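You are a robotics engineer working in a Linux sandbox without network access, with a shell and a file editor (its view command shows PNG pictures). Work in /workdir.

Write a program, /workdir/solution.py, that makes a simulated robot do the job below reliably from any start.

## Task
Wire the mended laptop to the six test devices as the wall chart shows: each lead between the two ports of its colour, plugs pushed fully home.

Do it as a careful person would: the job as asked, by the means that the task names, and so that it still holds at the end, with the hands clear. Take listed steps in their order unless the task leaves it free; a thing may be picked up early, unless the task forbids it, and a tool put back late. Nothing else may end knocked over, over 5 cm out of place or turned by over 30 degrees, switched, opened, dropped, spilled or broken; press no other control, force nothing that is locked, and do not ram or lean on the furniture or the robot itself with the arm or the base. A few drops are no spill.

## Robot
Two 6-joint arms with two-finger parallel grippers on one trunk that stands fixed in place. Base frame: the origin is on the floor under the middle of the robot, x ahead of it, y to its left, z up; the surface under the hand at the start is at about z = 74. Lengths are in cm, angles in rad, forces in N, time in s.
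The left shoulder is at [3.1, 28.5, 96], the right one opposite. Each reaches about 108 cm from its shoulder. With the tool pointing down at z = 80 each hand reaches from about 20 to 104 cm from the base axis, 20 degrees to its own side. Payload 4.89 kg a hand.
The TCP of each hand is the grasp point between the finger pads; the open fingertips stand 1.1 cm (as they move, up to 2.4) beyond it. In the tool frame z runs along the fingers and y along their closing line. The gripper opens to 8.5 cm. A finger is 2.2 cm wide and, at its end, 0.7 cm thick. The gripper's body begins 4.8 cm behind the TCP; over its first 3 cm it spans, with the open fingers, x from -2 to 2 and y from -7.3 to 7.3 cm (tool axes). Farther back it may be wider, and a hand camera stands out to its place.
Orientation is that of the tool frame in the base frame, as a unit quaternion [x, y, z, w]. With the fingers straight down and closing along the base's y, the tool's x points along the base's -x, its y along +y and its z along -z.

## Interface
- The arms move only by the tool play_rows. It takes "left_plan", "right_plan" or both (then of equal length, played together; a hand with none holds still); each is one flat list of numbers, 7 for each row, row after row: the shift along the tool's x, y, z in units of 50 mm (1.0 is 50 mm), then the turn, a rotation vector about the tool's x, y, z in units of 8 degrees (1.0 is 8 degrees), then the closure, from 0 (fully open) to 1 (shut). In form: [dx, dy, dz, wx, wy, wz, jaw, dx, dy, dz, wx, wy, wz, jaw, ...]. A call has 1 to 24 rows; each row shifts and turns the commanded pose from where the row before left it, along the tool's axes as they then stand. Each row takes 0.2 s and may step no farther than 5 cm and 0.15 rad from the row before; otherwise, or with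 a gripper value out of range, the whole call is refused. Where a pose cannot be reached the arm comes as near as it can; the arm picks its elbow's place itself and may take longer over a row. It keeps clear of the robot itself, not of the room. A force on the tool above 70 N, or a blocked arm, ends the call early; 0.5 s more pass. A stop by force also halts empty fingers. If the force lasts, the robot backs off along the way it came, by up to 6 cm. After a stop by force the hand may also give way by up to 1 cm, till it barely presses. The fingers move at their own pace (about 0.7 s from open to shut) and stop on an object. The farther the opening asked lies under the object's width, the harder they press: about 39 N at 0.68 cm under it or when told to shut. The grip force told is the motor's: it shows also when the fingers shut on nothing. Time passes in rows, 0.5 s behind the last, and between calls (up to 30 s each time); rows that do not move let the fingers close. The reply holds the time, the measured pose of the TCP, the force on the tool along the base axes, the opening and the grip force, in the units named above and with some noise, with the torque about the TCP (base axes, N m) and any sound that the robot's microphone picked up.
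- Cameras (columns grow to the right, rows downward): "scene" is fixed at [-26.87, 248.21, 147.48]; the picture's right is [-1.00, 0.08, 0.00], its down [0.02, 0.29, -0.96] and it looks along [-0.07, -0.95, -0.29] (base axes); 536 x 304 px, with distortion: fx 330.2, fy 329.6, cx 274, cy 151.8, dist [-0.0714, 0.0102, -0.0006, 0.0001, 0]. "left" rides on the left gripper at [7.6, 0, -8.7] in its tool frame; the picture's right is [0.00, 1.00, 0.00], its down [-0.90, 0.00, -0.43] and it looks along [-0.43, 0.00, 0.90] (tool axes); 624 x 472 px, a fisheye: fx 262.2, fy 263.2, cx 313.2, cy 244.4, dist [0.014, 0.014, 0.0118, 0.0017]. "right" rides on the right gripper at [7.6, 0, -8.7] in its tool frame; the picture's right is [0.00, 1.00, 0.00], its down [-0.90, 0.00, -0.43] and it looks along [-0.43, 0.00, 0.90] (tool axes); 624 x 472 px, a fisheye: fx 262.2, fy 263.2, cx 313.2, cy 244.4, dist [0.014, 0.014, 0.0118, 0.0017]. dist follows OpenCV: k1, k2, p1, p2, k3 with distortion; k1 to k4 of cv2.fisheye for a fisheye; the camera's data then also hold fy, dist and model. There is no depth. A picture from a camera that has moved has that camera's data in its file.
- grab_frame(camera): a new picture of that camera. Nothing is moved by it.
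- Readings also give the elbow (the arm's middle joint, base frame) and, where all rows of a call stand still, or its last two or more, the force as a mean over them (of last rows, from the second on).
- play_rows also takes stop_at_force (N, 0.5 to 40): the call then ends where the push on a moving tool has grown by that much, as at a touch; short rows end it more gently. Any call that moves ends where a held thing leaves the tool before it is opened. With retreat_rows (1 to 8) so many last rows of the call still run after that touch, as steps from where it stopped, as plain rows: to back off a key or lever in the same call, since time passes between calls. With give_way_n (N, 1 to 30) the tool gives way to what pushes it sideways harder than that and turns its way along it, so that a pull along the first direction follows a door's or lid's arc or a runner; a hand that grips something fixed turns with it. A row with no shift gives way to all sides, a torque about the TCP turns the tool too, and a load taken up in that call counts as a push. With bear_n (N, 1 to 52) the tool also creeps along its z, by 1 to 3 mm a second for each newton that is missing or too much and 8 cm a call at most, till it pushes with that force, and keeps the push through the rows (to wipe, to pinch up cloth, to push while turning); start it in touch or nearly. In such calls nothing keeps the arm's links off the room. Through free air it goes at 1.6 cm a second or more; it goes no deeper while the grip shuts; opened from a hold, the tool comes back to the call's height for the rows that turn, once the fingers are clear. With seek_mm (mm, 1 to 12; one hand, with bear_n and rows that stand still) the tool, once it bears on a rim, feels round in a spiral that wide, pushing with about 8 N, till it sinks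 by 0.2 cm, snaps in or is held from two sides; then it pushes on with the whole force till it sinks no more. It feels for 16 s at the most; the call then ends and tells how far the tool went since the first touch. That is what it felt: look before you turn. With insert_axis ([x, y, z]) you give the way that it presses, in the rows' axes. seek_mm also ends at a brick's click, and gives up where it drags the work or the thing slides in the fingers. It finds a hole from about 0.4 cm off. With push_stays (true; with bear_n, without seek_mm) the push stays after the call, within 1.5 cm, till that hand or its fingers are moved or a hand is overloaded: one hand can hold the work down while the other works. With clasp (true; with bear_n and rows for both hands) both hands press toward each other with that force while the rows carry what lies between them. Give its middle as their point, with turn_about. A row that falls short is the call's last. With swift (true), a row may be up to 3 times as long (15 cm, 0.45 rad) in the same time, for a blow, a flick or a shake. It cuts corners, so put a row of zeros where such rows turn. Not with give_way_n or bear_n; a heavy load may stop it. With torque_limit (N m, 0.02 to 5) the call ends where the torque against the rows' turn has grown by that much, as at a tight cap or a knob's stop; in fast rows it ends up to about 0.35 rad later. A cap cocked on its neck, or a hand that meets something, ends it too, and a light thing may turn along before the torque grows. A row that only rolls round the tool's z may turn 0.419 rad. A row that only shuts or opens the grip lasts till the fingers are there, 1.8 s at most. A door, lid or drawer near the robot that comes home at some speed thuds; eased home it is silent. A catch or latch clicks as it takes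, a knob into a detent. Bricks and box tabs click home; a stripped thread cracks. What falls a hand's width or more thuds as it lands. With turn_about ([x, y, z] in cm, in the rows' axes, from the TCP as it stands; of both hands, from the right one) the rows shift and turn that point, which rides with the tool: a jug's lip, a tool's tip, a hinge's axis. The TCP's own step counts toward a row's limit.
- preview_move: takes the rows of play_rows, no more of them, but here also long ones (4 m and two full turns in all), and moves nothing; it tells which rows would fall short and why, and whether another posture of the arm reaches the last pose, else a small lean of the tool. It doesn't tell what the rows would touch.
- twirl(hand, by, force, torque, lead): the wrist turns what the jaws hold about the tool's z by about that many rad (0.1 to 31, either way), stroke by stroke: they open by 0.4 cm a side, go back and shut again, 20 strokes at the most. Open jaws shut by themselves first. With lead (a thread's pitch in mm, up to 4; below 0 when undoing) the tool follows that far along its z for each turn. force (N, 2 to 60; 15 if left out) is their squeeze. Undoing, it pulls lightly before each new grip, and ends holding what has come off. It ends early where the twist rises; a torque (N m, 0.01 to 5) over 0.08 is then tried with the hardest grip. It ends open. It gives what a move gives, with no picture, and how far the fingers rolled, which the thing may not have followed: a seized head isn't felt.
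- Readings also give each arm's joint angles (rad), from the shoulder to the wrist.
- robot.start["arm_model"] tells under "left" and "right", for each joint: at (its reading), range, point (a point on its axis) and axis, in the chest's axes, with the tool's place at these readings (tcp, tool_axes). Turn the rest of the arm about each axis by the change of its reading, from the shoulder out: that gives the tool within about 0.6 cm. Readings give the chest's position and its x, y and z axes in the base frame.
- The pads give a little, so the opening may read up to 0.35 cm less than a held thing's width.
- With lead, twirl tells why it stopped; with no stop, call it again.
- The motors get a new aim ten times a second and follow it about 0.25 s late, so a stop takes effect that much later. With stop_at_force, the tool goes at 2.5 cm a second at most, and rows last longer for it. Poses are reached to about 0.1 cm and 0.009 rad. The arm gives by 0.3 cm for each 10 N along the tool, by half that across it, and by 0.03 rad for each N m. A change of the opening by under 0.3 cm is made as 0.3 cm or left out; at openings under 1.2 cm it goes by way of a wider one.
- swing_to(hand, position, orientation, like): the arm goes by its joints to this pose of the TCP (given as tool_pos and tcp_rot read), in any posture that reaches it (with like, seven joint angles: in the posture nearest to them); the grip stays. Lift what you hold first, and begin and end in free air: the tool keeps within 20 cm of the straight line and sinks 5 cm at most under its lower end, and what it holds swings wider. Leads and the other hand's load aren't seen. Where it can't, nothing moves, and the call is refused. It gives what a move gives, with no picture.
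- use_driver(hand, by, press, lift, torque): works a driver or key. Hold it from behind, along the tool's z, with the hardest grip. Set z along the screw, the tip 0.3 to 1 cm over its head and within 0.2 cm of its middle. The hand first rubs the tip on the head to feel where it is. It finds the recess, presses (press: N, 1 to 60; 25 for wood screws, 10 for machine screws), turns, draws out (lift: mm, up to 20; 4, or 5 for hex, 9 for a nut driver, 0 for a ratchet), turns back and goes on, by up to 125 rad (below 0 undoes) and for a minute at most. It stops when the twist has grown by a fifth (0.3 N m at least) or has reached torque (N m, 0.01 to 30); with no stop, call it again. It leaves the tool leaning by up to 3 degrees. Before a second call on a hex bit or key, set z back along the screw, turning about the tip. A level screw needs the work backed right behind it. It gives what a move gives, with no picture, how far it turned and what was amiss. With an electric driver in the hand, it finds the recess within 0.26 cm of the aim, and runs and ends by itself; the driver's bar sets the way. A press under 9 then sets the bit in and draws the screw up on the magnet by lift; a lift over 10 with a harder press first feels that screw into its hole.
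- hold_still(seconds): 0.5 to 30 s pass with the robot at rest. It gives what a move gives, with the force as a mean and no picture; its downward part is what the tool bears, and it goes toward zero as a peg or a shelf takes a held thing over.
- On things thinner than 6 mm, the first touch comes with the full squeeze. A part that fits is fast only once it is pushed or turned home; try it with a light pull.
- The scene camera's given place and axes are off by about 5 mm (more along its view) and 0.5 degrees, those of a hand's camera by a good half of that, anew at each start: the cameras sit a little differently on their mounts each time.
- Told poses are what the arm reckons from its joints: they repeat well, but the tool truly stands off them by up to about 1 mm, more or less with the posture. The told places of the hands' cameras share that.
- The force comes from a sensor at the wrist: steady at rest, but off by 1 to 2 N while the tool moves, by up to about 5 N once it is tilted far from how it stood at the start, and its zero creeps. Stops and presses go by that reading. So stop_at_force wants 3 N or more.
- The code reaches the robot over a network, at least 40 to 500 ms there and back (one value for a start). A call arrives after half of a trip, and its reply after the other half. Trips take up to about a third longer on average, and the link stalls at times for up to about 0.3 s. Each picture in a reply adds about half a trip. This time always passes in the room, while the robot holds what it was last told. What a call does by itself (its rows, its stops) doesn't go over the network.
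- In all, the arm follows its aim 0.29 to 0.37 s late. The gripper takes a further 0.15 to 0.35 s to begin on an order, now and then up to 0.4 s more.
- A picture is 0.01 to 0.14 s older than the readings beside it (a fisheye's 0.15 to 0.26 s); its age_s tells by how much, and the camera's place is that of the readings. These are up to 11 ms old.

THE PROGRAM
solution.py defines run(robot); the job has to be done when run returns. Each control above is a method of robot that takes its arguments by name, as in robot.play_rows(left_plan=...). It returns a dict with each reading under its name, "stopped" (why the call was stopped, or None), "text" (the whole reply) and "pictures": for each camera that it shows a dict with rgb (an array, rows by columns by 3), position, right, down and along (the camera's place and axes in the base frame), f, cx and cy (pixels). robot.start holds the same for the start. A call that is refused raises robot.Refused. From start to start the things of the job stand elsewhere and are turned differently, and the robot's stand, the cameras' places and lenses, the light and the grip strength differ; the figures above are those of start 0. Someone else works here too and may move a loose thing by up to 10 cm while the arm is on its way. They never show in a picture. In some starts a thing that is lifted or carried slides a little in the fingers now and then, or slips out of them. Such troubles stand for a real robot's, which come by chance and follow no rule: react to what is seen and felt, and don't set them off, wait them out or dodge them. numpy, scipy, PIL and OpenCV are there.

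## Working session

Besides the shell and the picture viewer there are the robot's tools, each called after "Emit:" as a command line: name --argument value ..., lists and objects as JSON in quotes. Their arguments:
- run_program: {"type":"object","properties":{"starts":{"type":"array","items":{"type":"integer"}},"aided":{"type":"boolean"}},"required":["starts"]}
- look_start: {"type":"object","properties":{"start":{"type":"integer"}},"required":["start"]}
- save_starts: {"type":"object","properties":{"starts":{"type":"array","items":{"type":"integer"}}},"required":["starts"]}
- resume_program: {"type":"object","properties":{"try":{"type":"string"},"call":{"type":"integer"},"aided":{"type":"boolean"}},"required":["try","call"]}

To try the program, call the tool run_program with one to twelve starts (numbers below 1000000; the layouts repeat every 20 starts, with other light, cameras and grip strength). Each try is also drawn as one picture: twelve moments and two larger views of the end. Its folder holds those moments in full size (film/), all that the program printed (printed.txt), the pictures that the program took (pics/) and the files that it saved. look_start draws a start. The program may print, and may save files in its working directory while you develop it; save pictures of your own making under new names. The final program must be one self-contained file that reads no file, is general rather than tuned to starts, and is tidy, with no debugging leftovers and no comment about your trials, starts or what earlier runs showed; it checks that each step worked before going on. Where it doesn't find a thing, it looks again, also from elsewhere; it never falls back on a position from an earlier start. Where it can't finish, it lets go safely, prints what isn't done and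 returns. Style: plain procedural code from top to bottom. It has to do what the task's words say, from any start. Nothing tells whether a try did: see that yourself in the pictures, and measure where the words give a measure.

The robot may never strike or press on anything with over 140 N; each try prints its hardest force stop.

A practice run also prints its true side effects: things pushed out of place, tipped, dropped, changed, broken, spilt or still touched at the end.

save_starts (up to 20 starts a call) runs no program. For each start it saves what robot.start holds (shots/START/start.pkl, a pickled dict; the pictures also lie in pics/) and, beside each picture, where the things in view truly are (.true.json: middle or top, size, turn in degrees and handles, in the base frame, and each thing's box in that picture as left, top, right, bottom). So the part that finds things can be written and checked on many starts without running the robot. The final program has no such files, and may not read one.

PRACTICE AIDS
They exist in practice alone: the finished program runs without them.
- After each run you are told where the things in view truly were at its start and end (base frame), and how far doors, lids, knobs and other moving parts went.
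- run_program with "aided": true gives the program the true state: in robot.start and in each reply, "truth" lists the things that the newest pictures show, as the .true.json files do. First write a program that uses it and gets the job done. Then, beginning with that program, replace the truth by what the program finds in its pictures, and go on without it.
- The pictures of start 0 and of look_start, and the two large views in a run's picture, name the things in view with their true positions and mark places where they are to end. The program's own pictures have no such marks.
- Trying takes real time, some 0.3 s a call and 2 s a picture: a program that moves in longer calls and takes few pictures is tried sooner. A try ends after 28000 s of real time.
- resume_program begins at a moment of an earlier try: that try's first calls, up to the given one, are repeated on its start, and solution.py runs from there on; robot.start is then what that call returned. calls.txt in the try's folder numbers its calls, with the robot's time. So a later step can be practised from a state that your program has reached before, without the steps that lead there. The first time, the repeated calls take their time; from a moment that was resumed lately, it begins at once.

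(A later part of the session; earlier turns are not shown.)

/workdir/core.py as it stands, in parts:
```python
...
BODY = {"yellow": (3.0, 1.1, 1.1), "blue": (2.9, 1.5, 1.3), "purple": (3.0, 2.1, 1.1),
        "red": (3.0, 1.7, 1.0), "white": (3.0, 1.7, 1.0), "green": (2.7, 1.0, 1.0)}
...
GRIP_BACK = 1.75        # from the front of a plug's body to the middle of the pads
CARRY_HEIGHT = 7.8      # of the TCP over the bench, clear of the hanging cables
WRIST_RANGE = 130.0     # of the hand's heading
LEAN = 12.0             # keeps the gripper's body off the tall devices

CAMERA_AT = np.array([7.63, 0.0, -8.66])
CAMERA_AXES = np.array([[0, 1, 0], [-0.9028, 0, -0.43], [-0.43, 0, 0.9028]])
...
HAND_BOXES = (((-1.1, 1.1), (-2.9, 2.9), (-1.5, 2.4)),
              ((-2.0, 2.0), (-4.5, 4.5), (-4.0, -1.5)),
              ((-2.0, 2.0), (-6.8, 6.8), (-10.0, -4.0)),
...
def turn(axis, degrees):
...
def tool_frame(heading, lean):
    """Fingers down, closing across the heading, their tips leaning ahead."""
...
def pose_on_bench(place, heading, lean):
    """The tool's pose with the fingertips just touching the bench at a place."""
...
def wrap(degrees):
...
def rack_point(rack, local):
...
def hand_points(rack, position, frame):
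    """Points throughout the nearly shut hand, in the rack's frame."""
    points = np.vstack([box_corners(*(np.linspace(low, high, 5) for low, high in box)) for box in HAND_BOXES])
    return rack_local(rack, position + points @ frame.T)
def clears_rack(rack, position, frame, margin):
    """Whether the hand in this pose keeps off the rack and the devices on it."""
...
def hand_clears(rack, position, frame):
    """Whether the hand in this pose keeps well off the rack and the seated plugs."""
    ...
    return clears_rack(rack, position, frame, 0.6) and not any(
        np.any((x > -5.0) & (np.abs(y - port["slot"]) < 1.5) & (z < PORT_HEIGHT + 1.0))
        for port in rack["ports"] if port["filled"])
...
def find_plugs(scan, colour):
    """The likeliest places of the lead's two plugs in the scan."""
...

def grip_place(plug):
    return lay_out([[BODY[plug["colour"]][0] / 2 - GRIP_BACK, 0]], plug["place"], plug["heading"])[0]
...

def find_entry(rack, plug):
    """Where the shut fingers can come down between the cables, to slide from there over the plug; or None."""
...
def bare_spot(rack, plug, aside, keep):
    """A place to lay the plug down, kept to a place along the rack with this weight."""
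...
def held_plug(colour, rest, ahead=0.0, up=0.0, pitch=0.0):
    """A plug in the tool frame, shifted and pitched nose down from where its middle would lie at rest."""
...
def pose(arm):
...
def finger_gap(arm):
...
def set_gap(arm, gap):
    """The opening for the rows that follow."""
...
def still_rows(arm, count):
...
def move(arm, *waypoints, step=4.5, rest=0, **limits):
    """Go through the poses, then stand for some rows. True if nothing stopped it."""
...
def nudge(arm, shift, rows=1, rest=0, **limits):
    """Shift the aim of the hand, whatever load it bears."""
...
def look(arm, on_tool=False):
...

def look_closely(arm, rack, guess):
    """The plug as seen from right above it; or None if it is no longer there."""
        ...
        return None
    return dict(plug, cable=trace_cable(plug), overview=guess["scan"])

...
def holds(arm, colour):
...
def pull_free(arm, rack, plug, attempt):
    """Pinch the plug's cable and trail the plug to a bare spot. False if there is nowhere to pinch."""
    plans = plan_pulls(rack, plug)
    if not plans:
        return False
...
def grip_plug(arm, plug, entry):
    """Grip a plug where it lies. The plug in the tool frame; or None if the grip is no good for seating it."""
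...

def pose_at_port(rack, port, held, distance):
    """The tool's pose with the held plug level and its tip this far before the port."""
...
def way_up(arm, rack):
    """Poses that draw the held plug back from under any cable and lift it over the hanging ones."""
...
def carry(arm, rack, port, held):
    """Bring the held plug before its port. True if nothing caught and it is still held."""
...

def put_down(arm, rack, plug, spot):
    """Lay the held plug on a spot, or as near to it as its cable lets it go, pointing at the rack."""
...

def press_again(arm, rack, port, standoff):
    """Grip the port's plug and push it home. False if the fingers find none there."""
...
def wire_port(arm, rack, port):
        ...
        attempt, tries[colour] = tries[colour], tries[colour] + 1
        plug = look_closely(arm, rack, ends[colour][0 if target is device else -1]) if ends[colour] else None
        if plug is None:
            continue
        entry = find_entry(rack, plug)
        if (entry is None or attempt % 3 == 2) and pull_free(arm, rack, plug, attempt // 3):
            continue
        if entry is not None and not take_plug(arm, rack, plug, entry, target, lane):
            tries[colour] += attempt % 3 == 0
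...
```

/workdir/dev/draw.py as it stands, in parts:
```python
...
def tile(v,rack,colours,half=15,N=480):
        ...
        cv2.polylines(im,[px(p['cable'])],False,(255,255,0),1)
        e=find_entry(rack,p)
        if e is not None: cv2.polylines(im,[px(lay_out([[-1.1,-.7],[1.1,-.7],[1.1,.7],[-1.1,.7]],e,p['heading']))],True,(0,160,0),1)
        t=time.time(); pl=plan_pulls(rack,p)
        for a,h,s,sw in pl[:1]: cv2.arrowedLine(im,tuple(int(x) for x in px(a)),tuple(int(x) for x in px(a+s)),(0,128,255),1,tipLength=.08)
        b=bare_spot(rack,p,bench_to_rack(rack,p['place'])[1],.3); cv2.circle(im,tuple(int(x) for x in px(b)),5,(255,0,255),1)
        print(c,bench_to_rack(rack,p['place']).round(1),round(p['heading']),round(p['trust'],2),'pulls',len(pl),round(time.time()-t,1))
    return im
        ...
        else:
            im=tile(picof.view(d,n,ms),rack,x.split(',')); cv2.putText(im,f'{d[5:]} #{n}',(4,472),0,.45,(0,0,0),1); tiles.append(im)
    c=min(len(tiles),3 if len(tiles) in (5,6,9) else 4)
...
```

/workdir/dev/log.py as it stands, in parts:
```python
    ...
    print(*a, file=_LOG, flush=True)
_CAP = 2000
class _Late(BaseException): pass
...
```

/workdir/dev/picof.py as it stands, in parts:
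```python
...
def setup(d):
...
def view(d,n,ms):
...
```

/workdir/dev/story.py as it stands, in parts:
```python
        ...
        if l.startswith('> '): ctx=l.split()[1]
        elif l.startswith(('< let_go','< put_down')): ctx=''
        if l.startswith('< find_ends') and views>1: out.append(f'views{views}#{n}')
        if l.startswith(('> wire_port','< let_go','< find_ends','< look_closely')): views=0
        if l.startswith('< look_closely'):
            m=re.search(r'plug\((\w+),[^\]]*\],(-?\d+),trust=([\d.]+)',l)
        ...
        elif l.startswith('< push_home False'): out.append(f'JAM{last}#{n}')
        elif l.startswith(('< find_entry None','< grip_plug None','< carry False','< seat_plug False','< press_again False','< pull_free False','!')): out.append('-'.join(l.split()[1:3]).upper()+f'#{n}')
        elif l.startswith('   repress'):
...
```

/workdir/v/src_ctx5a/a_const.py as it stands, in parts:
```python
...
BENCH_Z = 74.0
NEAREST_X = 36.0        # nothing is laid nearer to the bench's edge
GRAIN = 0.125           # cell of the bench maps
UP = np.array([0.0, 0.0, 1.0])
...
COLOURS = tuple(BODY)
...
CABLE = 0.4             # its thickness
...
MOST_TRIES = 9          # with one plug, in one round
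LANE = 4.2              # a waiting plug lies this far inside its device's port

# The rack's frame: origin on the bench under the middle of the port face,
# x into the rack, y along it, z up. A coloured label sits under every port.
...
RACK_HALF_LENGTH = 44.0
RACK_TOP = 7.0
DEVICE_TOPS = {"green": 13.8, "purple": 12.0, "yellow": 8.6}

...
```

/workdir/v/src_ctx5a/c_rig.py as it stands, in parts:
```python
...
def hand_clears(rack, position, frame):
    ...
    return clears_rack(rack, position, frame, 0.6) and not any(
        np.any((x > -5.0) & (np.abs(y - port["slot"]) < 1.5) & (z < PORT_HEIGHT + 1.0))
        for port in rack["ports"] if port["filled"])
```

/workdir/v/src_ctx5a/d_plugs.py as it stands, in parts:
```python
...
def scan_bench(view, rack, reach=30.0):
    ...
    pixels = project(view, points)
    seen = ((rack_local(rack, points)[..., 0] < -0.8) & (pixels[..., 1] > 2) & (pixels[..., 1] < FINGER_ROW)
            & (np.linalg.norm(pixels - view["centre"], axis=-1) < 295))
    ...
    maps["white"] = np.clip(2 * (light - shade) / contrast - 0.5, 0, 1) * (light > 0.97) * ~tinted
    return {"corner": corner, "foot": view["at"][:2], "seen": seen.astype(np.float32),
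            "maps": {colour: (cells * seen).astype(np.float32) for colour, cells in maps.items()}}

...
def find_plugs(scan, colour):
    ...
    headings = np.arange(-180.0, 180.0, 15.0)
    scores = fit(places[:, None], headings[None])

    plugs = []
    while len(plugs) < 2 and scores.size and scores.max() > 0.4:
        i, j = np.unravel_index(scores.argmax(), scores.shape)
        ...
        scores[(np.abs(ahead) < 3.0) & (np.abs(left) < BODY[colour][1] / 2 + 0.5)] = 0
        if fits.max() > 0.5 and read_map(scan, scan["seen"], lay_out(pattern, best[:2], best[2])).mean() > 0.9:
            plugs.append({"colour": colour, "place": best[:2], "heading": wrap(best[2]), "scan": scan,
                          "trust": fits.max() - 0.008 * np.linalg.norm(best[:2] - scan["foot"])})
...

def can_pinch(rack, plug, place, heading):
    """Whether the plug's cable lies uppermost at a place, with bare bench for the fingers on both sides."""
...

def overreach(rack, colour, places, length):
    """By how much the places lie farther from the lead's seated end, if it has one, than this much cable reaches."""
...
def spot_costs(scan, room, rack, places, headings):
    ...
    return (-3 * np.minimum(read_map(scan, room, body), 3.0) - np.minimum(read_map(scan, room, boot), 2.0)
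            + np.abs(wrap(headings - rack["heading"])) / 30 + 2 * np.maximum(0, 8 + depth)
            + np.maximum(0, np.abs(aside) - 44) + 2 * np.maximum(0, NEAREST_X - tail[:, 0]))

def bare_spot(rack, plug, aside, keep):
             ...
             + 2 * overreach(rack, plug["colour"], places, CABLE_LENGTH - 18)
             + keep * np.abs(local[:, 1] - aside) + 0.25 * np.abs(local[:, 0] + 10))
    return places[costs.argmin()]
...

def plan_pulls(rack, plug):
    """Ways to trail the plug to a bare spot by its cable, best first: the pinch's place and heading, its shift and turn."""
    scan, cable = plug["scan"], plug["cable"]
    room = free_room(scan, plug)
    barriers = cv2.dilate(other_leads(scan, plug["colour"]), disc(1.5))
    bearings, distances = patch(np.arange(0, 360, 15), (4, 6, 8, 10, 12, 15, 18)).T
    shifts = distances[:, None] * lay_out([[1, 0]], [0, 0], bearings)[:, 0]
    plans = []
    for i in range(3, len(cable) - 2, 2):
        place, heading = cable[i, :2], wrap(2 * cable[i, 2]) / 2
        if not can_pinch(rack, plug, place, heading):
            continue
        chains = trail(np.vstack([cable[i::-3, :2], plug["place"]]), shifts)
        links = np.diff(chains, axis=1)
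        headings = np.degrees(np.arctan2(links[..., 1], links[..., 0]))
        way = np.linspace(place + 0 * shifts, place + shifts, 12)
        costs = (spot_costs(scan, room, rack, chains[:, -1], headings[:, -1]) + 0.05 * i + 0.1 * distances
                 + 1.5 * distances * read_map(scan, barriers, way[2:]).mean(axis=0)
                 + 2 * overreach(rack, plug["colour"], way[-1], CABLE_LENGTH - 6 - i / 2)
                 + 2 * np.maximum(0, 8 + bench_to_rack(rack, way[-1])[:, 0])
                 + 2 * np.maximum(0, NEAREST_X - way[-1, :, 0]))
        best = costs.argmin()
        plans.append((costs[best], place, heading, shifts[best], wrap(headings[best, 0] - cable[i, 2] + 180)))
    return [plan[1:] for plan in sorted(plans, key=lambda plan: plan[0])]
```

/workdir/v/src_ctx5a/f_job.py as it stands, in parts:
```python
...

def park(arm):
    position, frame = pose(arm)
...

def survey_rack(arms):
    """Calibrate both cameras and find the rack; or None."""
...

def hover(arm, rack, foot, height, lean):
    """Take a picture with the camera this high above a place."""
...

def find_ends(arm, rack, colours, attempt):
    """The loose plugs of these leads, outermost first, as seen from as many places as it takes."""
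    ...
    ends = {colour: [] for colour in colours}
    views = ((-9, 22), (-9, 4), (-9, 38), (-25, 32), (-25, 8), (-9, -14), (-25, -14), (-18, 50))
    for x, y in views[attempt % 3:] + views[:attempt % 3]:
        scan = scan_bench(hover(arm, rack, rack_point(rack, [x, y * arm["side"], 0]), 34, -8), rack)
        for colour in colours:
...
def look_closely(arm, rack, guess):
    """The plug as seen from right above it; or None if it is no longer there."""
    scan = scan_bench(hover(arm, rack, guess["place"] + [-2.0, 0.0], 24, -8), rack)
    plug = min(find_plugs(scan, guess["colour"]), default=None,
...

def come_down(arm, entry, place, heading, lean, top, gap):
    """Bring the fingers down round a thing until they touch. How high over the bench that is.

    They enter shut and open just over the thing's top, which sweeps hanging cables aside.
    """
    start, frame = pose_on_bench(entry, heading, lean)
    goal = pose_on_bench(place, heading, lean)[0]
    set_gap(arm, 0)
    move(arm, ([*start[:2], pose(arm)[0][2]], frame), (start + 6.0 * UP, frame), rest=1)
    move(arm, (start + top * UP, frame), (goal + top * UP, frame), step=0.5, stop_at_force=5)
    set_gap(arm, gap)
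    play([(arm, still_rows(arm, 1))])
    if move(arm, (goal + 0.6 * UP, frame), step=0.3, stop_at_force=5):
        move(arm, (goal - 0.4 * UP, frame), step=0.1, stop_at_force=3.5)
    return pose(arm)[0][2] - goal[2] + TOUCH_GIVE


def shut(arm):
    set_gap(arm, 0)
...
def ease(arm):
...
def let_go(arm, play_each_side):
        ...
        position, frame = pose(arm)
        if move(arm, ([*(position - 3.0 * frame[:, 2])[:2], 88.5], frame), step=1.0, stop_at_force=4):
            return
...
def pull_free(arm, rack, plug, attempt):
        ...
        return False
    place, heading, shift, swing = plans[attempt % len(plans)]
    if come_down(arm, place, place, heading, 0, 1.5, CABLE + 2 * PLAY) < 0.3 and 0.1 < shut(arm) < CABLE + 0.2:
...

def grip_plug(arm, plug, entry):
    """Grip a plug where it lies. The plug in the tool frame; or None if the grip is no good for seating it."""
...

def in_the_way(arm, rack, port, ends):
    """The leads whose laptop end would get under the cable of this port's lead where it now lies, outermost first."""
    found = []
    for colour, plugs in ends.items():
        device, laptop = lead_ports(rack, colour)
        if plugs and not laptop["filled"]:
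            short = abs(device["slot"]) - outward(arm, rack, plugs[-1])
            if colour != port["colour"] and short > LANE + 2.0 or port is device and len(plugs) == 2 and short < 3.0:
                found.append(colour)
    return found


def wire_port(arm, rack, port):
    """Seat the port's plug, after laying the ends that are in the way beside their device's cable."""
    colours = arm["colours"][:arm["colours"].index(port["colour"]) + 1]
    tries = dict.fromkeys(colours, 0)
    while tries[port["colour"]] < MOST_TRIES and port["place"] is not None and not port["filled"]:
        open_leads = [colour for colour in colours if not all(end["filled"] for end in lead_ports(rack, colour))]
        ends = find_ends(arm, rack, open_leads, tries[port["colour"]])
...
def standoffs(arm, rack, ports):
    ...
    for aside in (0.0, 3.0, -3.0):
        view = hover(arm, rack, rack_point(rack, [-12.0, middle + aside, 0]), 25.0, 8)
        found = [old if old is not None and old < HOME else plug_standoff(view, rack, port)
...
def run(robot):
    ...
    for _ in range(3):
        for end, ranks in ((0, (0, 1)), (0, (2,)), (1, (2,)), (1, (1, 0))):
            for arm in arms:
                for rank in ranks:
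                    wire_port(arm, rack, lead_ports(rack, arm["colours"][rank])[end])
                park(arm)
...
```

```bash
cd /workdir
python - <<'E'
p='src/a_const.py'; s=open(p).read()
s=s.replace('''LANE = 4.2              # a waiting plug lies this far inside its device's port
''','''LANE = 4.2              # a waiting plug lies this far inside its device's port
WAITING = 13.0          # and this far from the rack, as linked cables may push it there
''')
s=s.replace('''RACK_TOP = 7.0
''','''WORK_HALF_LENGTH = 39.0     # farther out, an arm may meet the room
RACK_TOP = 7.0
''')
open(p,'w').write(s)

p='src/d_plugs.py'; s=open(p).read()
s=s.replace("[..., 0] < -0.8) & (pixels","[..., 0] < -0.2) & (pixels")
s=s.replace('''    return {"corner": corner, "foot": view["at"][:2], "seen": seen.astype(np.float32),
''','''    seated = {colour: [] for colour in COLOURS}
    for port in rack["ports"]:
        if port["filled"]:
            sight = rack_point(rack, [-2.0, port["slot"], PORT_HEIGHT]) - view["at"]
            seated[port["colour"]].append((view["at"] + sight * (BENCH_Z + 0.5 - view["at"][2]) / sight[2])[:2])
    return {"corner": corner, "foot": view["at"][:2], "seen": seen.astype(np.float32), "seated": seated,
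''')
s=s.replace('''    scores = fit(places[:, None], headings[None])
''','''    scores = fit(places[:, None], headings[None])
    for place in scan["seated"][colour]:
        scores[np.linalg.norm(places - place, axis=1) < 1.5] = 0
''')
s=s.replace('''        if fits.max() > 0.5 and read_map(scan, scan["seen"], lay_out(pattern, best[:2], best[2])).mean() > 0.9:
''','''        seen = read_map(scan, scan["seen"], lay_out(pattern[weights > 0], best[:2], best[2]))
        if fits.max() > 0.5 and seen.mean() > 0.9:
''')
old=s[s.index('def can_pinch'):s.index('def overreach')]
new='''def pinch_play(plug, place, heading):
    """The widest play at which the fingers find bare bench on both sides of the plug's cable; or None."""
    scan = plug["scan"]
    others = np.maximum(other_leads(scan, plug["colour"]), 1 - scan["seen"])
    for play in (1.2, 0.8, PLAY):
        reach = CABLE / 2 + play + FINGER_THICK + 0.25
        zone = patch(np.arange(-1, 1.01, 0.08) * (FINGER_HALF + play), np.arange(-reach, reach, GRAIN))
        points = lay_out(zone, place, heading)
        beside = read_map(scan, scan["maps"][plug["colour"]], points) * (np.abs(zone[:, 1]) > play + 0.1)
        if np.sum(np.maximum(beside, read_map(scan, others, points)) > 0.5) < 6:
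            return play
    return None


'''
s=s.replace(old,new)
s=s.replace('''2 * np.maximum(0, 8 + depth)
            + np.maximum(0, np.abs(aside) - 44) + 2''','''2 * np.maximum(0, WAITING - 1 + depth)
            + 2 * np.maximum(0, np.abs(aside) - WORK_HALF_LENGTH) + 2''')
s=s.replace("0.25 * np.abs(local[:, 0] + 10))","0.25 * np.abs(local[:, 0] + WAITING))")
old=s[s.index('def plan_pulls'):]
new='''def plan_pulls(rack, plug):
    """Ways to trail the plug to a bare spot by its cable, best first."""
    scan, cable = plug["scan"], plug["cable"]
    room = free_room(plug["overview"], plug)
    barriers = cv2.dilate(other_leads(scan, plug["colour"]), disc(1.5))
    bearings, distances = patch(np.arange(0, 360, 15), (4, 6, 8, 10, 12, 15, 18)).T
    shifts = distances[:, None] * lay_out([[1, 0]], [0, 0], bearings)[:, 0]
    plans = []
    for i in range(3, len(cable) - 2, 2):
        place, heading = cable[i, :2], wrap(2 * cable[i, 2]) / 2
        play = pinch_play(plug, place, heading)
        if play is None or not hand_clears(rack, *pose_on_bench(place, heading, 0)):
            continue
        chains = trail(np.vstack([cable[i::-3, :2], plug["place"]]), shifts)
        links = np.diff(chains, axis=1)
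        headings = np.degrees(np.arctan2(links[..., 1], links[..., 0]))
        way = np.linspace(place + 0 * shifts, place + shifts, 12)
        depth, aside = bench_to_rack(rack, way[-1]).T
        beyond = (overreach(rack, plug["colour"], way[-1], CABLE_LENGTH - 8 - i / 2) + np.maximum(0, 9 + depth)
                  + np.maximum(0, np.abs(aside) - WORK_HALF_LENGTH) + np.maximum(0, NEAREST_X - way[-1, :, 0]))
        costs = (spot_costs(plug["overview"], room, rack, chains[:, -1], headings[:, -1]) + 3 * beyond - 3 * play
                 + 0.1 * (i + distances) + 1.5 * distances * read_map(scan, barriers, way[2:]).mean(axis=0))
        best = costs.argmin()
        plans.append({"cost": costs[best], "place": place, "heading": heading, "play": play, "shift": shifts[best],
                      "swing": wrap(headings[best, 0] - cable[i, 2] + 180)})
    return sorted(plans, key=lambda plan: plan["cost"])
'''
s=s.replace(old,new)
open(p,'w').write(s)

p='src/f_job.py'; s=open(p).read()
old=s[s.index('def park'):s.index('def survey_rack')]
new='''def park(arm, rack):
    position, frame = pose(arm)
    move(arm, ([*position[:2], max(position[2], 94.0)], frame),
         (rack_point(rack, [-26.0, 36.0 * arm["side"], 24.0]), tool_frame(0, 0)))


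'''
s=s.replace(old,new).replace('park(arm)','park(arm, rack)')
old=s[s.index('def hover'):s.index('def find_ends')]
new='''def hover(arm, rack, depth, aside, height, lean):
    """Take a picture with the camera above a place before the rack, as near to it as the hand has room."""
    frame = tool_frame(rack["heading"], lean)
    camera = rack_point(rack, [min(depth, -8.0), np.clip(aside, -WORK_HALF_LENGTH, WORK_HALF_LENGTH), height])
    position, held_frame = pose(arm)
    move(arm, ([*position[:2], max(position[2], 88.0)], held_frame), (camera - frame @ CAMERA_AT, frame), rest=1)
    return look(arm)


'''
s=s.replace(old,new)
s=s.replace('''(-9, -14), (-25, -14), (-18, 50))
    for x, y in views[attempt % 3:] + views[:attempt % 3]:
        scan = scan_bench(hover(arm, rack, rack_point(rack, [x, y * arm["side"], 0]), 34, -8), rack)''','''(-9, -12), (-25, -12))
    for depth, aside in views[attempt % 3:] + views[:attempt % 3]:
        scan = scan_bench(hover(arm, rack, depth, aside * arm["side"], 34, -8), rack)''')
s=s.replace('''hover(arm, rack, guess["place"] + [-2.0, 0.0], 24, -8)''','''hover(arm, rack, *bench_to_rack(rack, guess["place"]) - [2.0, 0.0], 24, -8)''')
s=s.replace('''hover(arm, rack, rack_point(rack, [-12.0, middle + aside, 0]), 25.0, 8)''','''hover(arm, rack, -12.0, middle + aside, 25.0, 8)''')
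old=s[s.index('def come_down'):s.index('def shut')]
new='''def come_down(arm, entry, place, heading, lean, top, gap):
    """Bring the fingers down round a thing until they touch. How high over the bench that is.

    They open only at the height top, after sliding there from the entry, which sweeps hanging cables aside.
    """
    start, frame = pose_on_bench(entry, heading, lean)
    goal = pose_on_bench(place, heading, lean)[0]
    set_gap(arm, 0)
    move(arm, ([*start[:2], pose(arm)[0][2]], frame), (start + 6.0 * UP, frame), rest=1)
    move(arm, (start + top * UP, frame), (goal + top * UP, frame), step=0.5, stop_at_force=5)
    set_gap(arm, gap)
    play([(arm, still_rows(arm, 1))])
    if move(arm, (goal + 0.6 * UP, frame), step=0.3, stop_at_force=5):
        move(arm, (goal - 0.4 * UP, frame), step=0.1, stop_at_force=3.5)
    return pose(arm)[0][2] - goal[2] + TOUCH_GIVE


'''
s=s.replace(old,new)
old=s[s.index('    place, heading, shift, swing = plans'):s.index('def grip_plug')]
new='''    plan = plans[min(2 * attempt, len(plans) - 1)]
    come_down(arm, plan["place"], plan["place"], plan["heading"], 0, 5.5, CABLE + 2 * plan["play"])
    if shut(arm) > 0.1:
        position, frame = pose(arm)
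        turned = tool_frame(np.clip(plan["heading"] + plan["swing"], -WRIST_RANGE, WRIST_RANGE), 0)
        move(arm, (position + 0.6 * UP, frame), (position + [*plan["shift"], 0.6], turned), step=1.0, stop_at_force=6)
        ease(arm)
    let_go(arm, WIDE_PLAY)
    return True


'''
s=s.replace(old,new)
old=s[s.index('def in_the_way'):s.index('def wire_port')]
new='''def in_the_way(arm, rack, port, ends):
    """The leads whose laptop end could get under a cable or against the rack as this port is wired, outermost first."""
    found = []
    for colour, plugs in ends.items():
        device, laptop = lead_ports(rack, colour)
        if not plugs or laptop["filled"]:
            continue
        short = abs(device["slot"]) - outward(arm, rack, plugs[-1])
        if colour == port["colour"]:
            exposed = port is device and len(plugs) == 2 and short < 3.0
        else:
            exposed = short > LANE + 2.0 or bench_to_rack(rack, plugs[-1]["place"])[0] > 3.5 - WAITING
        if exposed:
            found.append(colour)
    return found


'''
s=s.replace(old,new)
s=s.replace('''        for end, ranks in ((0, (0, 1)), (0, (2,)), (1, (2,)), (1, (1, 0))):
            for arm in arms:
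                for rank in ranks:
''','''        for steps in (((0, 0), (1, 0), (2, 0), (2, 1)), ((1, 1), (0, 1))):
            for arm in arms:
                for rank, end in steps:
''')
open(p,'w').write(s)
p='dev/draw.py'; s=open(p).read()
s=s.replace("for a,h,s,sw in pl[:1]:","for a,s in [(q['place'],q['shift']) for q in pl[:1]]:")
s=s.replace("'pulls',len(pl),round(time.time()-t,1))","'pulls',len(pl),*[(q['play'],round(q['cost'],1),round(q['swing'])) for q in pl[:1]])")
s=s.replace("            im=tile(picof","            picof.fill(d,n,rack); im=tile(picof")
open(p,'w').write(s)
open('dev/picof.py','a').write('''def fill(d,n,rack):
    "mark the ports that were filled at call n"
    done=set(); cur=None
    for l in open(d+'/log.txt'):
        if l.startswith(f'  #{n} '): break
        m=re.match(r'> seat_plug.*port\\(\\w+,([-\\d.]+)',l)
        if m: cur=float(m[1])
        if l.startswith('< seat_plug True'): done.add(cur)
    for p in rack['ports']: p['filled']=p['slot'] in done
''')
E
./build.sh dev/log.py && rm -f v/m.png && python dev/draw.py runs/017_start8 217 white runs/017_start13 201 white,blue runs/017_start19 373 yellow runs/017_start1 261 red runs/017_start5 303 yellow runs/017_start2 274 green runs/017_start15 325 green runs/017_start17 272 purple
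```

```text
white [-2.4 -4.3] -15 0.84 pulls 15 (1.2, np.float64(-12.9), 30)
white [-5.6 25. ] 3 0.29 pulls 1 (0.8, np.float64(23.3), 108)
white [-1.5  0.9] -65 0.73 pulls 6 (1.2, np.float64(1.0), -19)
white [ -2.1 -24.2] -8 0.41 pulls 13 (1.2, np.float64(-11.6), 85)
blue [-1.2  8. ] 74 0.75 pulls 3 (1.2, np.float64(4.7), -74)
yellow [-4.3 31.4] 18 0.69 pulls 13 (1.2, np.float64(-4.5), -51)
yellow [-4.5 40.5] 17 0.41 pulls 24 (1.2, np.float64(-13.0), -8)
red [ -3.8 -27.6] -29 0.79 pulls 10 (1.2, np.float64(-9.0), 23)
yellow [-6.1 35.3] 59 0.85 pulls 6 (1.2, np.float64(-5.2), -92)
yellow [-15.9  18.5] -76 0.4 pulls 5 (0.45, np.float64(-1.5), 94)
green [ -6.  -32.1] -30 0.86 pulls 9 (1.2, np.float64(-4.4), 66)
green [ -3.8 -33.2] -28 0.85 pulls 11 (1.2, np.float64(2.9), 50)
purple [-5.  24.9] 11 0.8 pulls 0
```

View /workdir/v/m.png

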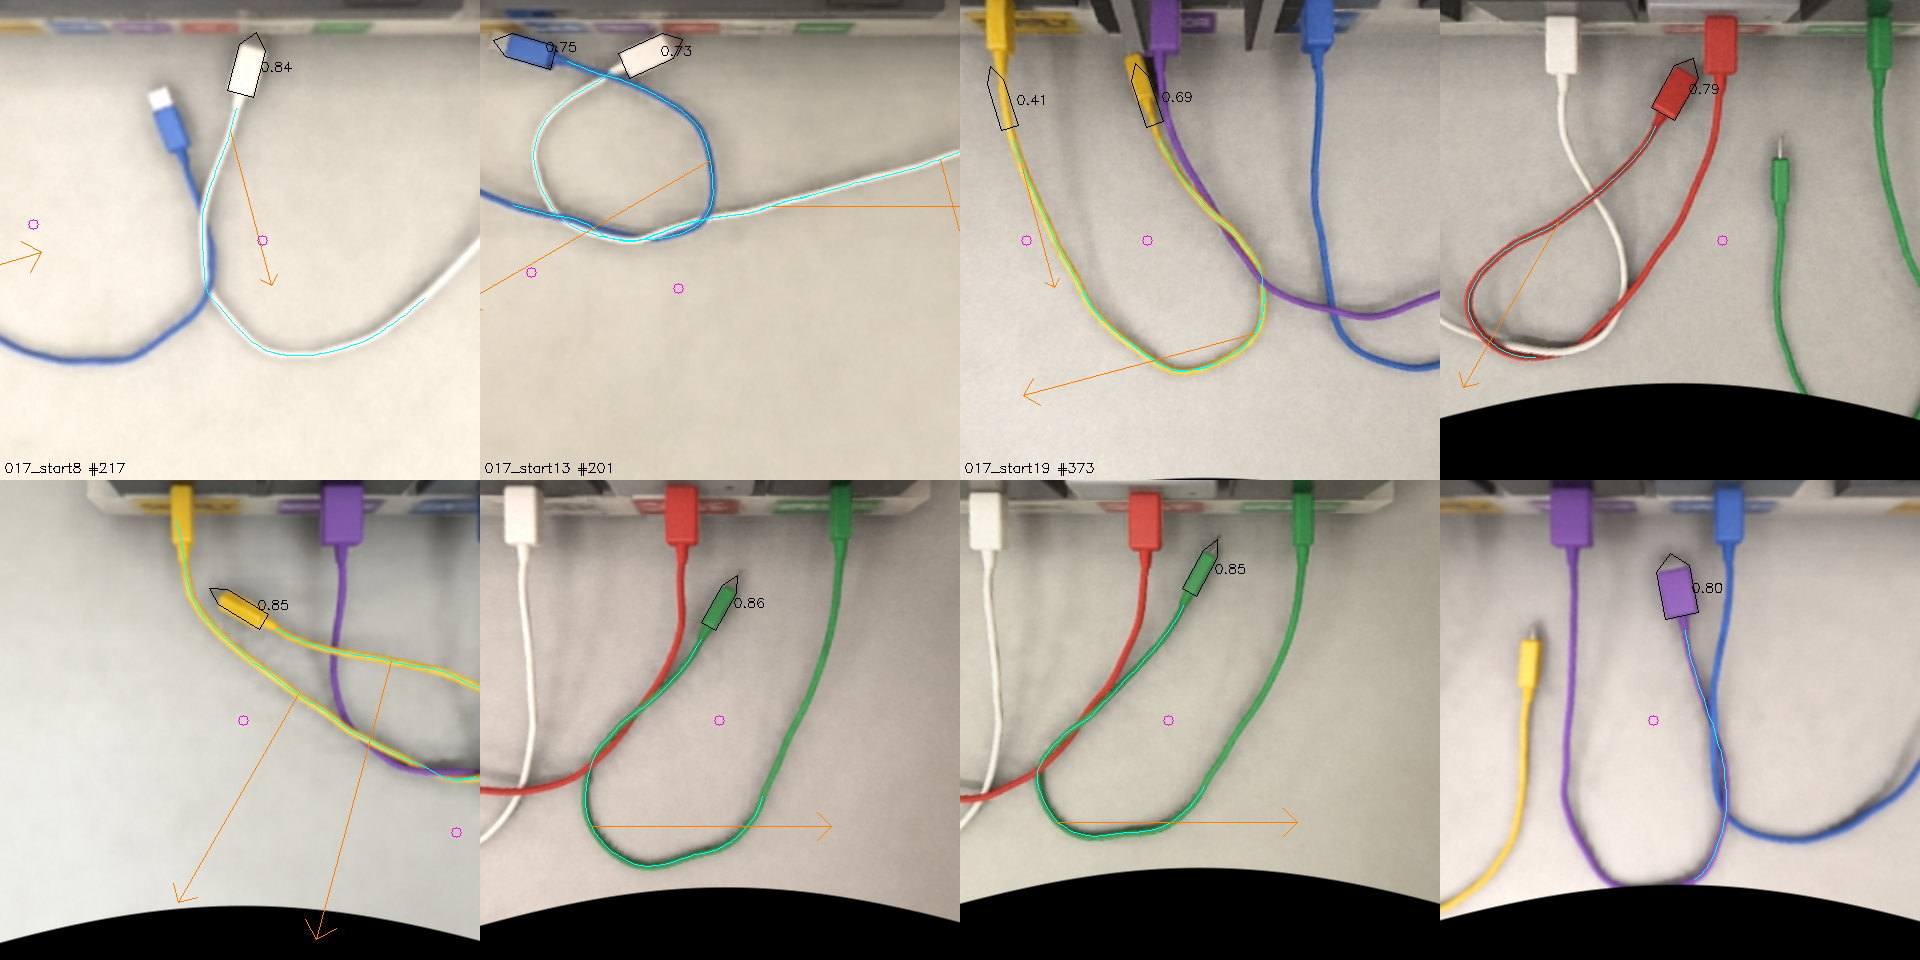

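```bash
cd /workdir && python - <<'E'
p='src/a_const.py'; s=open(p).read()
s=s.replace('''((-2.0, 2.0), (-4.5, 4.5), (-4.0, -1.5)),''','''((-1.3, 1.3), (-4.5, 4.5), (-4.0, -1.5)),''')
s=s.replace('''LEAN = 12.0             # keeps the gripper's body off the tall devices
''','''LEAN = 12.0             # keeps the gripper's body off the tall devices
LOW_LEAN = 30.0         # reaches in under the seated plugs
''')
open(p,'w').write(s)
p='src/c_rig.py'; s=open(p).read()
s=s.replace("np.linspace(low, high, 5) for","np.linspace(low, high, 7) for").replace("np.any((x > -5.0) &","np.any((x > -4.4) &")
open(p,'w').write(s)

p='src/d_plugs.py'; s=open(p).read()
old=s[s.index('def grip_place'):s.index('def pinch_play')]
new='''def find_entry(rack, plug, place, heading, lean):
    """Where the shut fingers can come down between the cables, to slide from there to a place over the plug."""
    scan = plug["scan"]
    offsets = patch(np.arange(-3, 3.1, 0.5), np.arange(-3, 3.1, 0.5))
    entries = lay_out(offsets, place, heading)
    tips = lay_out(patch(np.linspace(-2.0, 1.4, 18), np.linspace(-1.0, 1.0, 11)), entries, heading)
    ahead, left = np.moveaxis((tips - place) @ turn("z", plug["heading"])[:2, :2], -1, 0)
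    taken = np.maximum(read_map(scan, other_leads(scan, plug["colour"]), tips), 1 - read_map(scan, scan["seen"], tips))
    taken += read_map(scan, scan["maps"][plug["colour"]], tips) * (np.abs(left) > 1.4 + 0.2 * np.abs(ahead))
    costs = 60 * taken.mean(axis=1) + np.linalg.norm(offsets, axis=1) + np.maximum(0, -offsets[:, 0])
    return next((entry for entry in entries[np.argsort(costs)]
                 if hand_clears(rack, *pose_on_bench(entry, heading, lean))), place)


def plan_grip(rack, plug):
    """How the hand gets round the plug: squarely, or else leaning and turned to keep off the rack; or None."""
    length, width, height = BODY[plug["colour"]]
    place = lay_out([[length / 2 - GRIP_BACK, 0]], plug["place"], plug["heading"])[0]
    reverse = 0.0 if abs(plug["heading"]) < WRIST_RANGE else -math.copysign(180.0, plug["heading"])
    along = plug["heading"] + reverse
    for lean, most_skew in ((LEAN, 0), (LOW_LEAN, 0), (LEAN, 25), (LOW_LEAN, 25)):
        skew = np.clip(rack["heading"] - along, -most_skew, most_skew)
        if hand_clears(rack, *pose_on_bench(place, along + skew, lean)):
            return {"place": place, "heading": along + skew, "lean": lean, "reverse": reverse,
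                    "entry": find_entry(rack, plug, place, along + skew, lean), "top": height + 0.25,
                    "gap": width + 2 * PLAY + 2 * FINGER_HALF * math.sin(math.radians(abs(skew))),
                    "square": lean == LEAN and skew == 0 and reverse == 0}
    return None


'''
s=s.replace(old,new)
s=s.replace('''        plans.append({"cost": costs[best], "place": place, "heading": heading, "play": play, "shift": shifts[best],
                      "swing": wrap(headings[best, 0] - cable[i, 2] + 180)})''','''        plans.append({"place": place, "heading": heading, "lean": 0.0, "entry": place, "top": 5.5,
                      "gap": CABLE + 2 * play, "cost": costs[best], "shift": shifts[best],
                      "swing": wrap(headings[best, 0] - cable[i, 2] + 180)})''')
s=s.replace("+ 0.1 * (i + distances) + 1.5","+ 0.2 * i + 0.1 * distances + 1.5")
open(p,'w').write(s)

p='src/f_job.py'; s=open(p).read()
s=s.replace('def look_closely(arm, rack, guess):','def look_closely(arm, rack, guess, height):').replace("- [2.0, 0.0], 24, -8)","- [2.0, 0.0], height, -8)")
s=s.replace('''overview=guess["scan"])''','''overview=guess.get("overview", guess["scan"]))''')
old=s[s.index('def come_down'):s.index('def shut')]
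new='''def come_down(arm, grip):
    """Bring the fingers down round a thing until they touch. How high over the bench that is.

    They enter shut and open at the grip's top height, which sweeps hanging cables aside.
    """
    entry, goal = (pose_on_bench(grip[key], grip["heading"], grip["lean"])[0] for key in ("entry", "place"))
    frame, top = tool_frame(grip["heading"], grip["lean"]), grip["top"] * UP
    start = entry + 6.0 * frame[:, 2] / frame[2, 2]
    set_gap(arm, 0)
    move(arm, ([*start[:2], pose(arm)[0][2]], frame), (start, frame), rest=1)
    move(arm, (entry + top, frame), (goal + top, frame), step=0.5, stop_at_force=5)
    set_gap(arm, grip["gap"])
    play([(arm, still_rows(arm, 1))])
    if move(arm, (goal + 0.6 * UP, frame), step=0.4, stop_at_force=5):
        move(arm, (goal - 0.4 * UP, frame), step=0.1, stop_at_force=3.5)
    return pose(arm)[0][2] - goal[2] + TOUCH_GIVE


'''
s=s.replace(old,new)
s=s.replace('''    plans = plan_pulls(rack, plug)
    if not plans:''','''    plug = look_closely(arm, rack, plug, 31.0)
    plans = plan_pulls(rack, plug) if plug else []
    if not plans:''')
s=s.replace('''    come_down(arm, plan["place"], plan["place"], plan["heading"], 0, 5.5, CABLE + 2 * plan["play"])''','''    come_down(arm, plan)''')
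old=s[s.index('def grip_plug'):s.index('def pose_at_port')]
new='''def grip_plug(arm, plug, grip):
    """Grip a plug where it lies. The plug in the tool frame; or None if the grip is no good for seating it."""
    colour = plug["colour"]
    landing = come_down(arm, grip)
    if landing < 0.25:
        shut(arm)
        if holds(arm, colour):
            position, frame = pose(arm)
            rest = ([*plug["place"], BENCH_Z + landing + BODY[colour][2] / 2] - position) @ frame * [1, 0, 1]
            return held_plug(colour, rest) if grip["square"] else None
    if landing < 0.75:      # a cable may lie beside it: shut the fingers over that
        set_gap(arm, grip["gap"])
        play([(arm, still_rows(arm, 1))])
        nudge(arm, max(CABLE + 0.1 - landing, 0.1) * UP, rest=1)
        shut(arm)
    return None


'''
s=s.replace(old,new)
old=s[s.index('def put_down'):s.index('def press_again')]
new='''def put_down(arm, rack, grip, spot):
    """Lay the held plug on a spot, or as near to it as its cable lets it go, pointing at the rack."""
    heading = np.clip(rack["heading"] + grip["reverse"], -WRIST_RANGE, WRIST_RANGE)
    goal, frame = pose_on_bench(spot, heading, grip["lean"])
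    ease(arm)
    move(arm, *way_up(arm, rack), ([*goal[:2], BENCH_Z + CARRY_HEIGHT], frame), step=2.0, stop_at_force=6)
    ease(arm)
    position, frame = pose(arm)
    move(arm, ([*position[:2], goal[2] + 0.1], frame), step=0.4, stop_at_force=4)


def take_plug(arm, rack, plug, grip, port, lane):
    """Seat the plug in its port or, where a lane is given, lay it there. False if it couldn't be gripped."""
    held = grip_plug(arm, plug, grip)
    gripped = arm["jaw"] == 1 and 2 * CABLE < finger_gap(arm) < BODY[plug["colour"]][1] + 0.2
    if held is not None and lane is None:
        port["filled"] = carry(arm, rack, port, held) and seat_plug(arm, rack, port, held)
    if gripped and not port["filled"] and finger_gap(arm) > CABLE / 2:
        aside, keep = (bench_to_rack(rack, plug["place"])[1], 0.3) if lane is None else (lane, 2.0)
        put_down(arm, rack, grip, bare_spot(rack, plug, aside, keep))
    let_go(arm, PLAY if port["filled"] else WIDE_PLAY)
    return gripped


'''
s=s.replace(old,new)
s=s.replace("else -1]) if ends[colour] else None","else -1], 24.0) if ends[colour] else None")
s=s.replace('''        entry = find_entry(rack, plug)
        if (entry is None or''','''        grip = plan_grip(rack, plug)
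        if (grip is None or''').replace("if entry is not None and not take_plug(arm, rack, plug, entry, target, lane)","if grip is not None and not take_plug(arm, rack, plug, grip, target, lane)")
open(p,'w').write(s)

p='dev/draw.py'; s=open(p).read()
s=s.replace("e=find_entry(rack,p)","gr=plan_grip(rack,p); e=gr and gr['entry']").replace("e,p['heading']))","e,gr['heading']))")
s=s.replace("(q['play'],round(q['cost'],1),round(q['swing'])) for q in pl[:1]])","(round(q['gap'],1),round(q['cost']),round(q['swing'])) for q in pl[:1]],gr and (gr['lean'],round(gr['heading'])))")
open(p,'w').write(s)
p='dev/log.py'; s=open(p).read()
s=s.replace('find_entry','plan_grip').replace('_CAP = 2000','_CAP = 1700'); open(p,'w').write(s)
p='dev/story.py'; s=open(p).read()
s=s.replace("< find_entry None","< plan_grip None").replace("        if l.startswith('< look_closely'):","        if l.startswith('< plan_grip {') and 'square: False' in l: out[-1]+='(fetch)'\n        if l.startswith('< look_closely') and ctx!='pull_free':")
s=s.replace("('< let_go','< put_down')","('< let_go','< put_down','< pull_free')"); open(p,'w').write(s)
E
./build.sh dev/log.py && rm -f v/m.png && python dev/draw.py runs/017_start8 217 white runs/017_start13 201 white,blue runs/017_start19 373 yellow runs/017_start1 261 red runs/017_start5 303 yellow runs/017_start2 274 green runs/017_start15 325 green runs/017_start17 272 purple; python -m pyflakes core.py
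```

```text
white [-2.4 -4.3] -15 0.84 pulls 15 (2.8, -13, 30) (30.0, -15)
white [-5.6 25. ] 3 0.29 pulls 1 (2.0, 25, 108) (12.0, 3)
white [-1.5  0.9] -65 0.73 pulls 6 (2.8, 3, 47) None
white [ -2.1 -24.2] -8 0.41 pulls 13 (2.8, -10, 85) None
blue [-1.2  8. ] 74 0.75 pulls 3 (2.8, 7, -74) None
yellow [-4.3 31.4] 18 0.69 pulls 13 (2.8, -2, -51) None
yellow [-4.5 40.5] 17 0.41 pulls 24 (2.8, -13, -8) None
red [ -3.8 -27.6] -29 0.79 pulls 11 (2.0, -9, 77) None
yellow [-6.1 35.3] 59 0.85 pulls 6 (2.8, -4, -92) None
yellow [-15.9  18.5] -76 0.4 pulls 5 (1.3, 1, 94) (12.0, -76)
green [ -6.  -32.1] -30 0.86 pulls 9 (2.8, -1, 66) (12.0, -5)
green [ -3.8 -33.2] -28 0.85 pulls 11 (2.8, 6, 50) None
purple [-5.  24.9] 11 0.8 pulls 0 None
python3.13: No module named pyflakes
```

```bash
cd /workdir && cat > v/t.py <<'E'
import sys; sys.path[:0]=['.','dev']
from core import *
import picof
np.set_printoptions(precision=1,suppress=True)
for d,n,c in (('017_start17',272,'purple'),('017_start15',325,'green'),('017_start1',261,'red'),('017_start5',303,'yellow'),('017_start2',274,'green')):
    d='runs/'+d; ms,rack=picof.setup(d); picof.fill(d,n,rack); p=find_plugs(scan_bench(picof.view(d,n,ms),rack),c)[0]
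    for lean,sk in ((12,0),(30,0),(30,25),(35,25)):
      for back in (.25,1.0):
        place=lay_out([[-back,0]],p['place'],p['heading'])[0]; h=p['heading']+np.clip(-p['heading'],-sk,sk)
        P=hand_points(rack,*pose_on_bench(place,h,lean)); x,y,z=P.T
        bad=np.zeros(len(P),bool)
        for q in rack['ports']:
            if q['filled']: bad|=(x>-4.4)&(abs(y-q['slot'])<1.5)&(z<5.35)
        print(c,lean,sk,back,clears_rack(rack,*pose_on_bench(place,h,lean),.6),bad.sum(),P[bad].min(0) if bad.any() else '',P[bad].max(0) if bad.any() else '')
E
python v/t.py
```

```text
purple 12 0 0.25 True 20 [-4.4 21.9  0.3] [-3.6 23.1  4.7]
purple 12 0 1.0 True 1 [-4.4 22.   0.5] [-4.4 22.   0.5]
purple 30 0 0.25 True 7 [-4.4 22.   0.8] [-3.8 23.1  1.7]
purple 30 0 1.0 True 0  
purple 30 25 0.25 True 2 [-4.3 21.9  1.1] [-4.3 22.9  1.1]
purple 30 25 1.0 True 0  
purple 35 25 0.25 True 2 [-4.4 21.9  1.3] [-4.4 22.9  1.3]
purple 35 25 1.0 True 0  
green 12 0 0.25 False 128 [ -4.3 -31.7   0. ] [ -1.5 -28.7   5.3]
green 12 0 1.0 True 98 [ -4.4 -31.6   0. ] [ -2.2 -28.7   5.3]
green 30 0 0.25 True 90 [ -4.4 -31.7   0. ] [ -1.8 -28.7   5.3]
green 30 0 1.0 True 53 [ -4.4 -31.5   0. ] [ -2.5 -29.5   5.3]
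green 30 25 0.25 True 30 [ -4.3 -31.2   0.4] [ -2.9 -30.2   3.4]
green 30 25 1.0 True 12 [ -4.3 -30.8   0.8] [ -3.6 -29.8   2.2]
green 35 25 0.25 True 27 [ -4.4 -31.2   0.4] [ -3.  -30.2   2.9]
green 35 25 1.0 True 11 [ -4.4 -30.8   0.9] [ -3.6 -29.8   2.3]
red 12 0 0.25 False 29 [ -4.4 -29.7   0.4] [ -2.  -22.4   5.3]
red 12 0 1.0 True 23 [ -4.4 -23.4   3.8] [ -2.1 -22.1   5.3]
red 30 0 0.25 True 21 [ -4.4 -29.6   1.1] [ -2.6 -22.1   5.3]
red 30 0 1.0 True 11 [ -4.4 -22.8   3.9] [ -3.2 -22.1   5.3]
red 30 25 0.25 True 20 [ -4.2 -30.4   0.6] [ -3.2 -29.4   2.8]
red 30 25 1.0 True 6 [ -4.3 -30.1   0.9] [ -3.9 -29.1   1.7]
red 35 25 0.25 True 19 [ -4.4 -30.4   0.6] [ -3.3 -29.4   2.9]
red 35 25 1.0 True 6 [ -4.4 -30.1   1.1] [ -3.9 -29.1   1.8]
yellow 12 0 0.25 False 11 [-3.6 30.8  3.8] [-3.  31.7  5.2]
yellow 12 0 1.0 False 17 [-3.9 30.2  3.8] [-3.  31.7  5.3]
yellow 30 0 0.25 True 26 [-4.4 29.4  3.3] [-3.1 31.6  5.3]
yellow 30 0 1.0 True 23 [-4.4 29.4  3.3] [-3.2 31.4  5.3]
yellow 30 25 0.25 True 1 [-4.4 30.9  4.6] [-4.4 30.9  4.6]
yellow 30 25 1.0 True 0  
yellow 35 25 0.25 True 0  
yellow 35 25 1.0 True 0  
green 12 0 0.25 True 13 [ -4.4 -30.8   0.4] [ -3.8 -29.6   4.7]
green 12 0 1.0 True 0  
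green 30 0 0.25 True 4 [ -4.4 -30.8   0.9] [ -3.9 -29.8   1.7]
green 30 0 1.0 True 0  
green 30 25 0.25 True 0  
green 30 25 1.0 True 0  
green 35 25 0.25 True 0  
green 35 25 1.0 True 0  
```

```bash
cd /workdir && python - <<'E'
p='src/c_rig.py'; s=open(p).read()
s=s.replace("(z < PORT_HEIGHT + 1.0))","(np.abs(z - PORT_HEIGHT) < 1.0))")
open(p,'w').write(s)
p='src/f_job.py'; s=open(p).read()
s=s.replace('''        if move(arm, ([*(position - 3.0 * frame[:, 2])[:2], 88.5], frame), step=1.0, stop_at_force=4):''','''        if move(arm, (position + (88.5 - position[2]) * frame[:, 2] / frame[2, 2], frame), step=1.0, stop_at_force=4):''')
open(p,'w').write(s)
E
./build.sh dev/log.py && python dev/draw.py runs/017_start8 217 white runs/017_start13 201 blue runs/017_start19 373 yellow runs/017_start1 261 red runs/017_start5 303 yellow runs/017_start2 274 green runs/017_start15 325 green runs/017_start17 272 purple
```

```text
white [-2.4 -4.3] -15 0.84 pulls 15 (2.8, -13, 30) (30.0, -15)
white [-5.6 25. ] 3 0.29 pulls 1 (2.0, 25, 108) (12.0, 3)
blue [-1.2  8. ] 74 0.75 pulls 3 (2.8, 7, -74) None
yellow [-4.3 31.4] 18 0.69 pulls 13 (2.8, -2, -51) (30.0, 0)
yellow [-4.5 40.5] 17 0.41 pulls 24 (2.8, -13, -8) (30.0, 0)
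red [ -3.8 -27.6] -29 0.79 pulls 11 (2.0, -9, 77) (30.0, -4)
yellow [-6.1 35.3] 59 0.85 pulls 6 (2.8, -4, -92) None
yellow [-15.9  18.5] -76 0.4 pulls 5 (1.3, 1, 94) (12.0, -76)
green [ -6.  -32.1] -30 0.86 pulls 9 (2.8, -1, 66) (12.0, -30)
green [ -3.8 -33.2] -28 0.85 pulls 11 (2.8, 6, 50) None
purple [-5.  24.9] 11 0.8 pulls 0 (30.0, 11)
```

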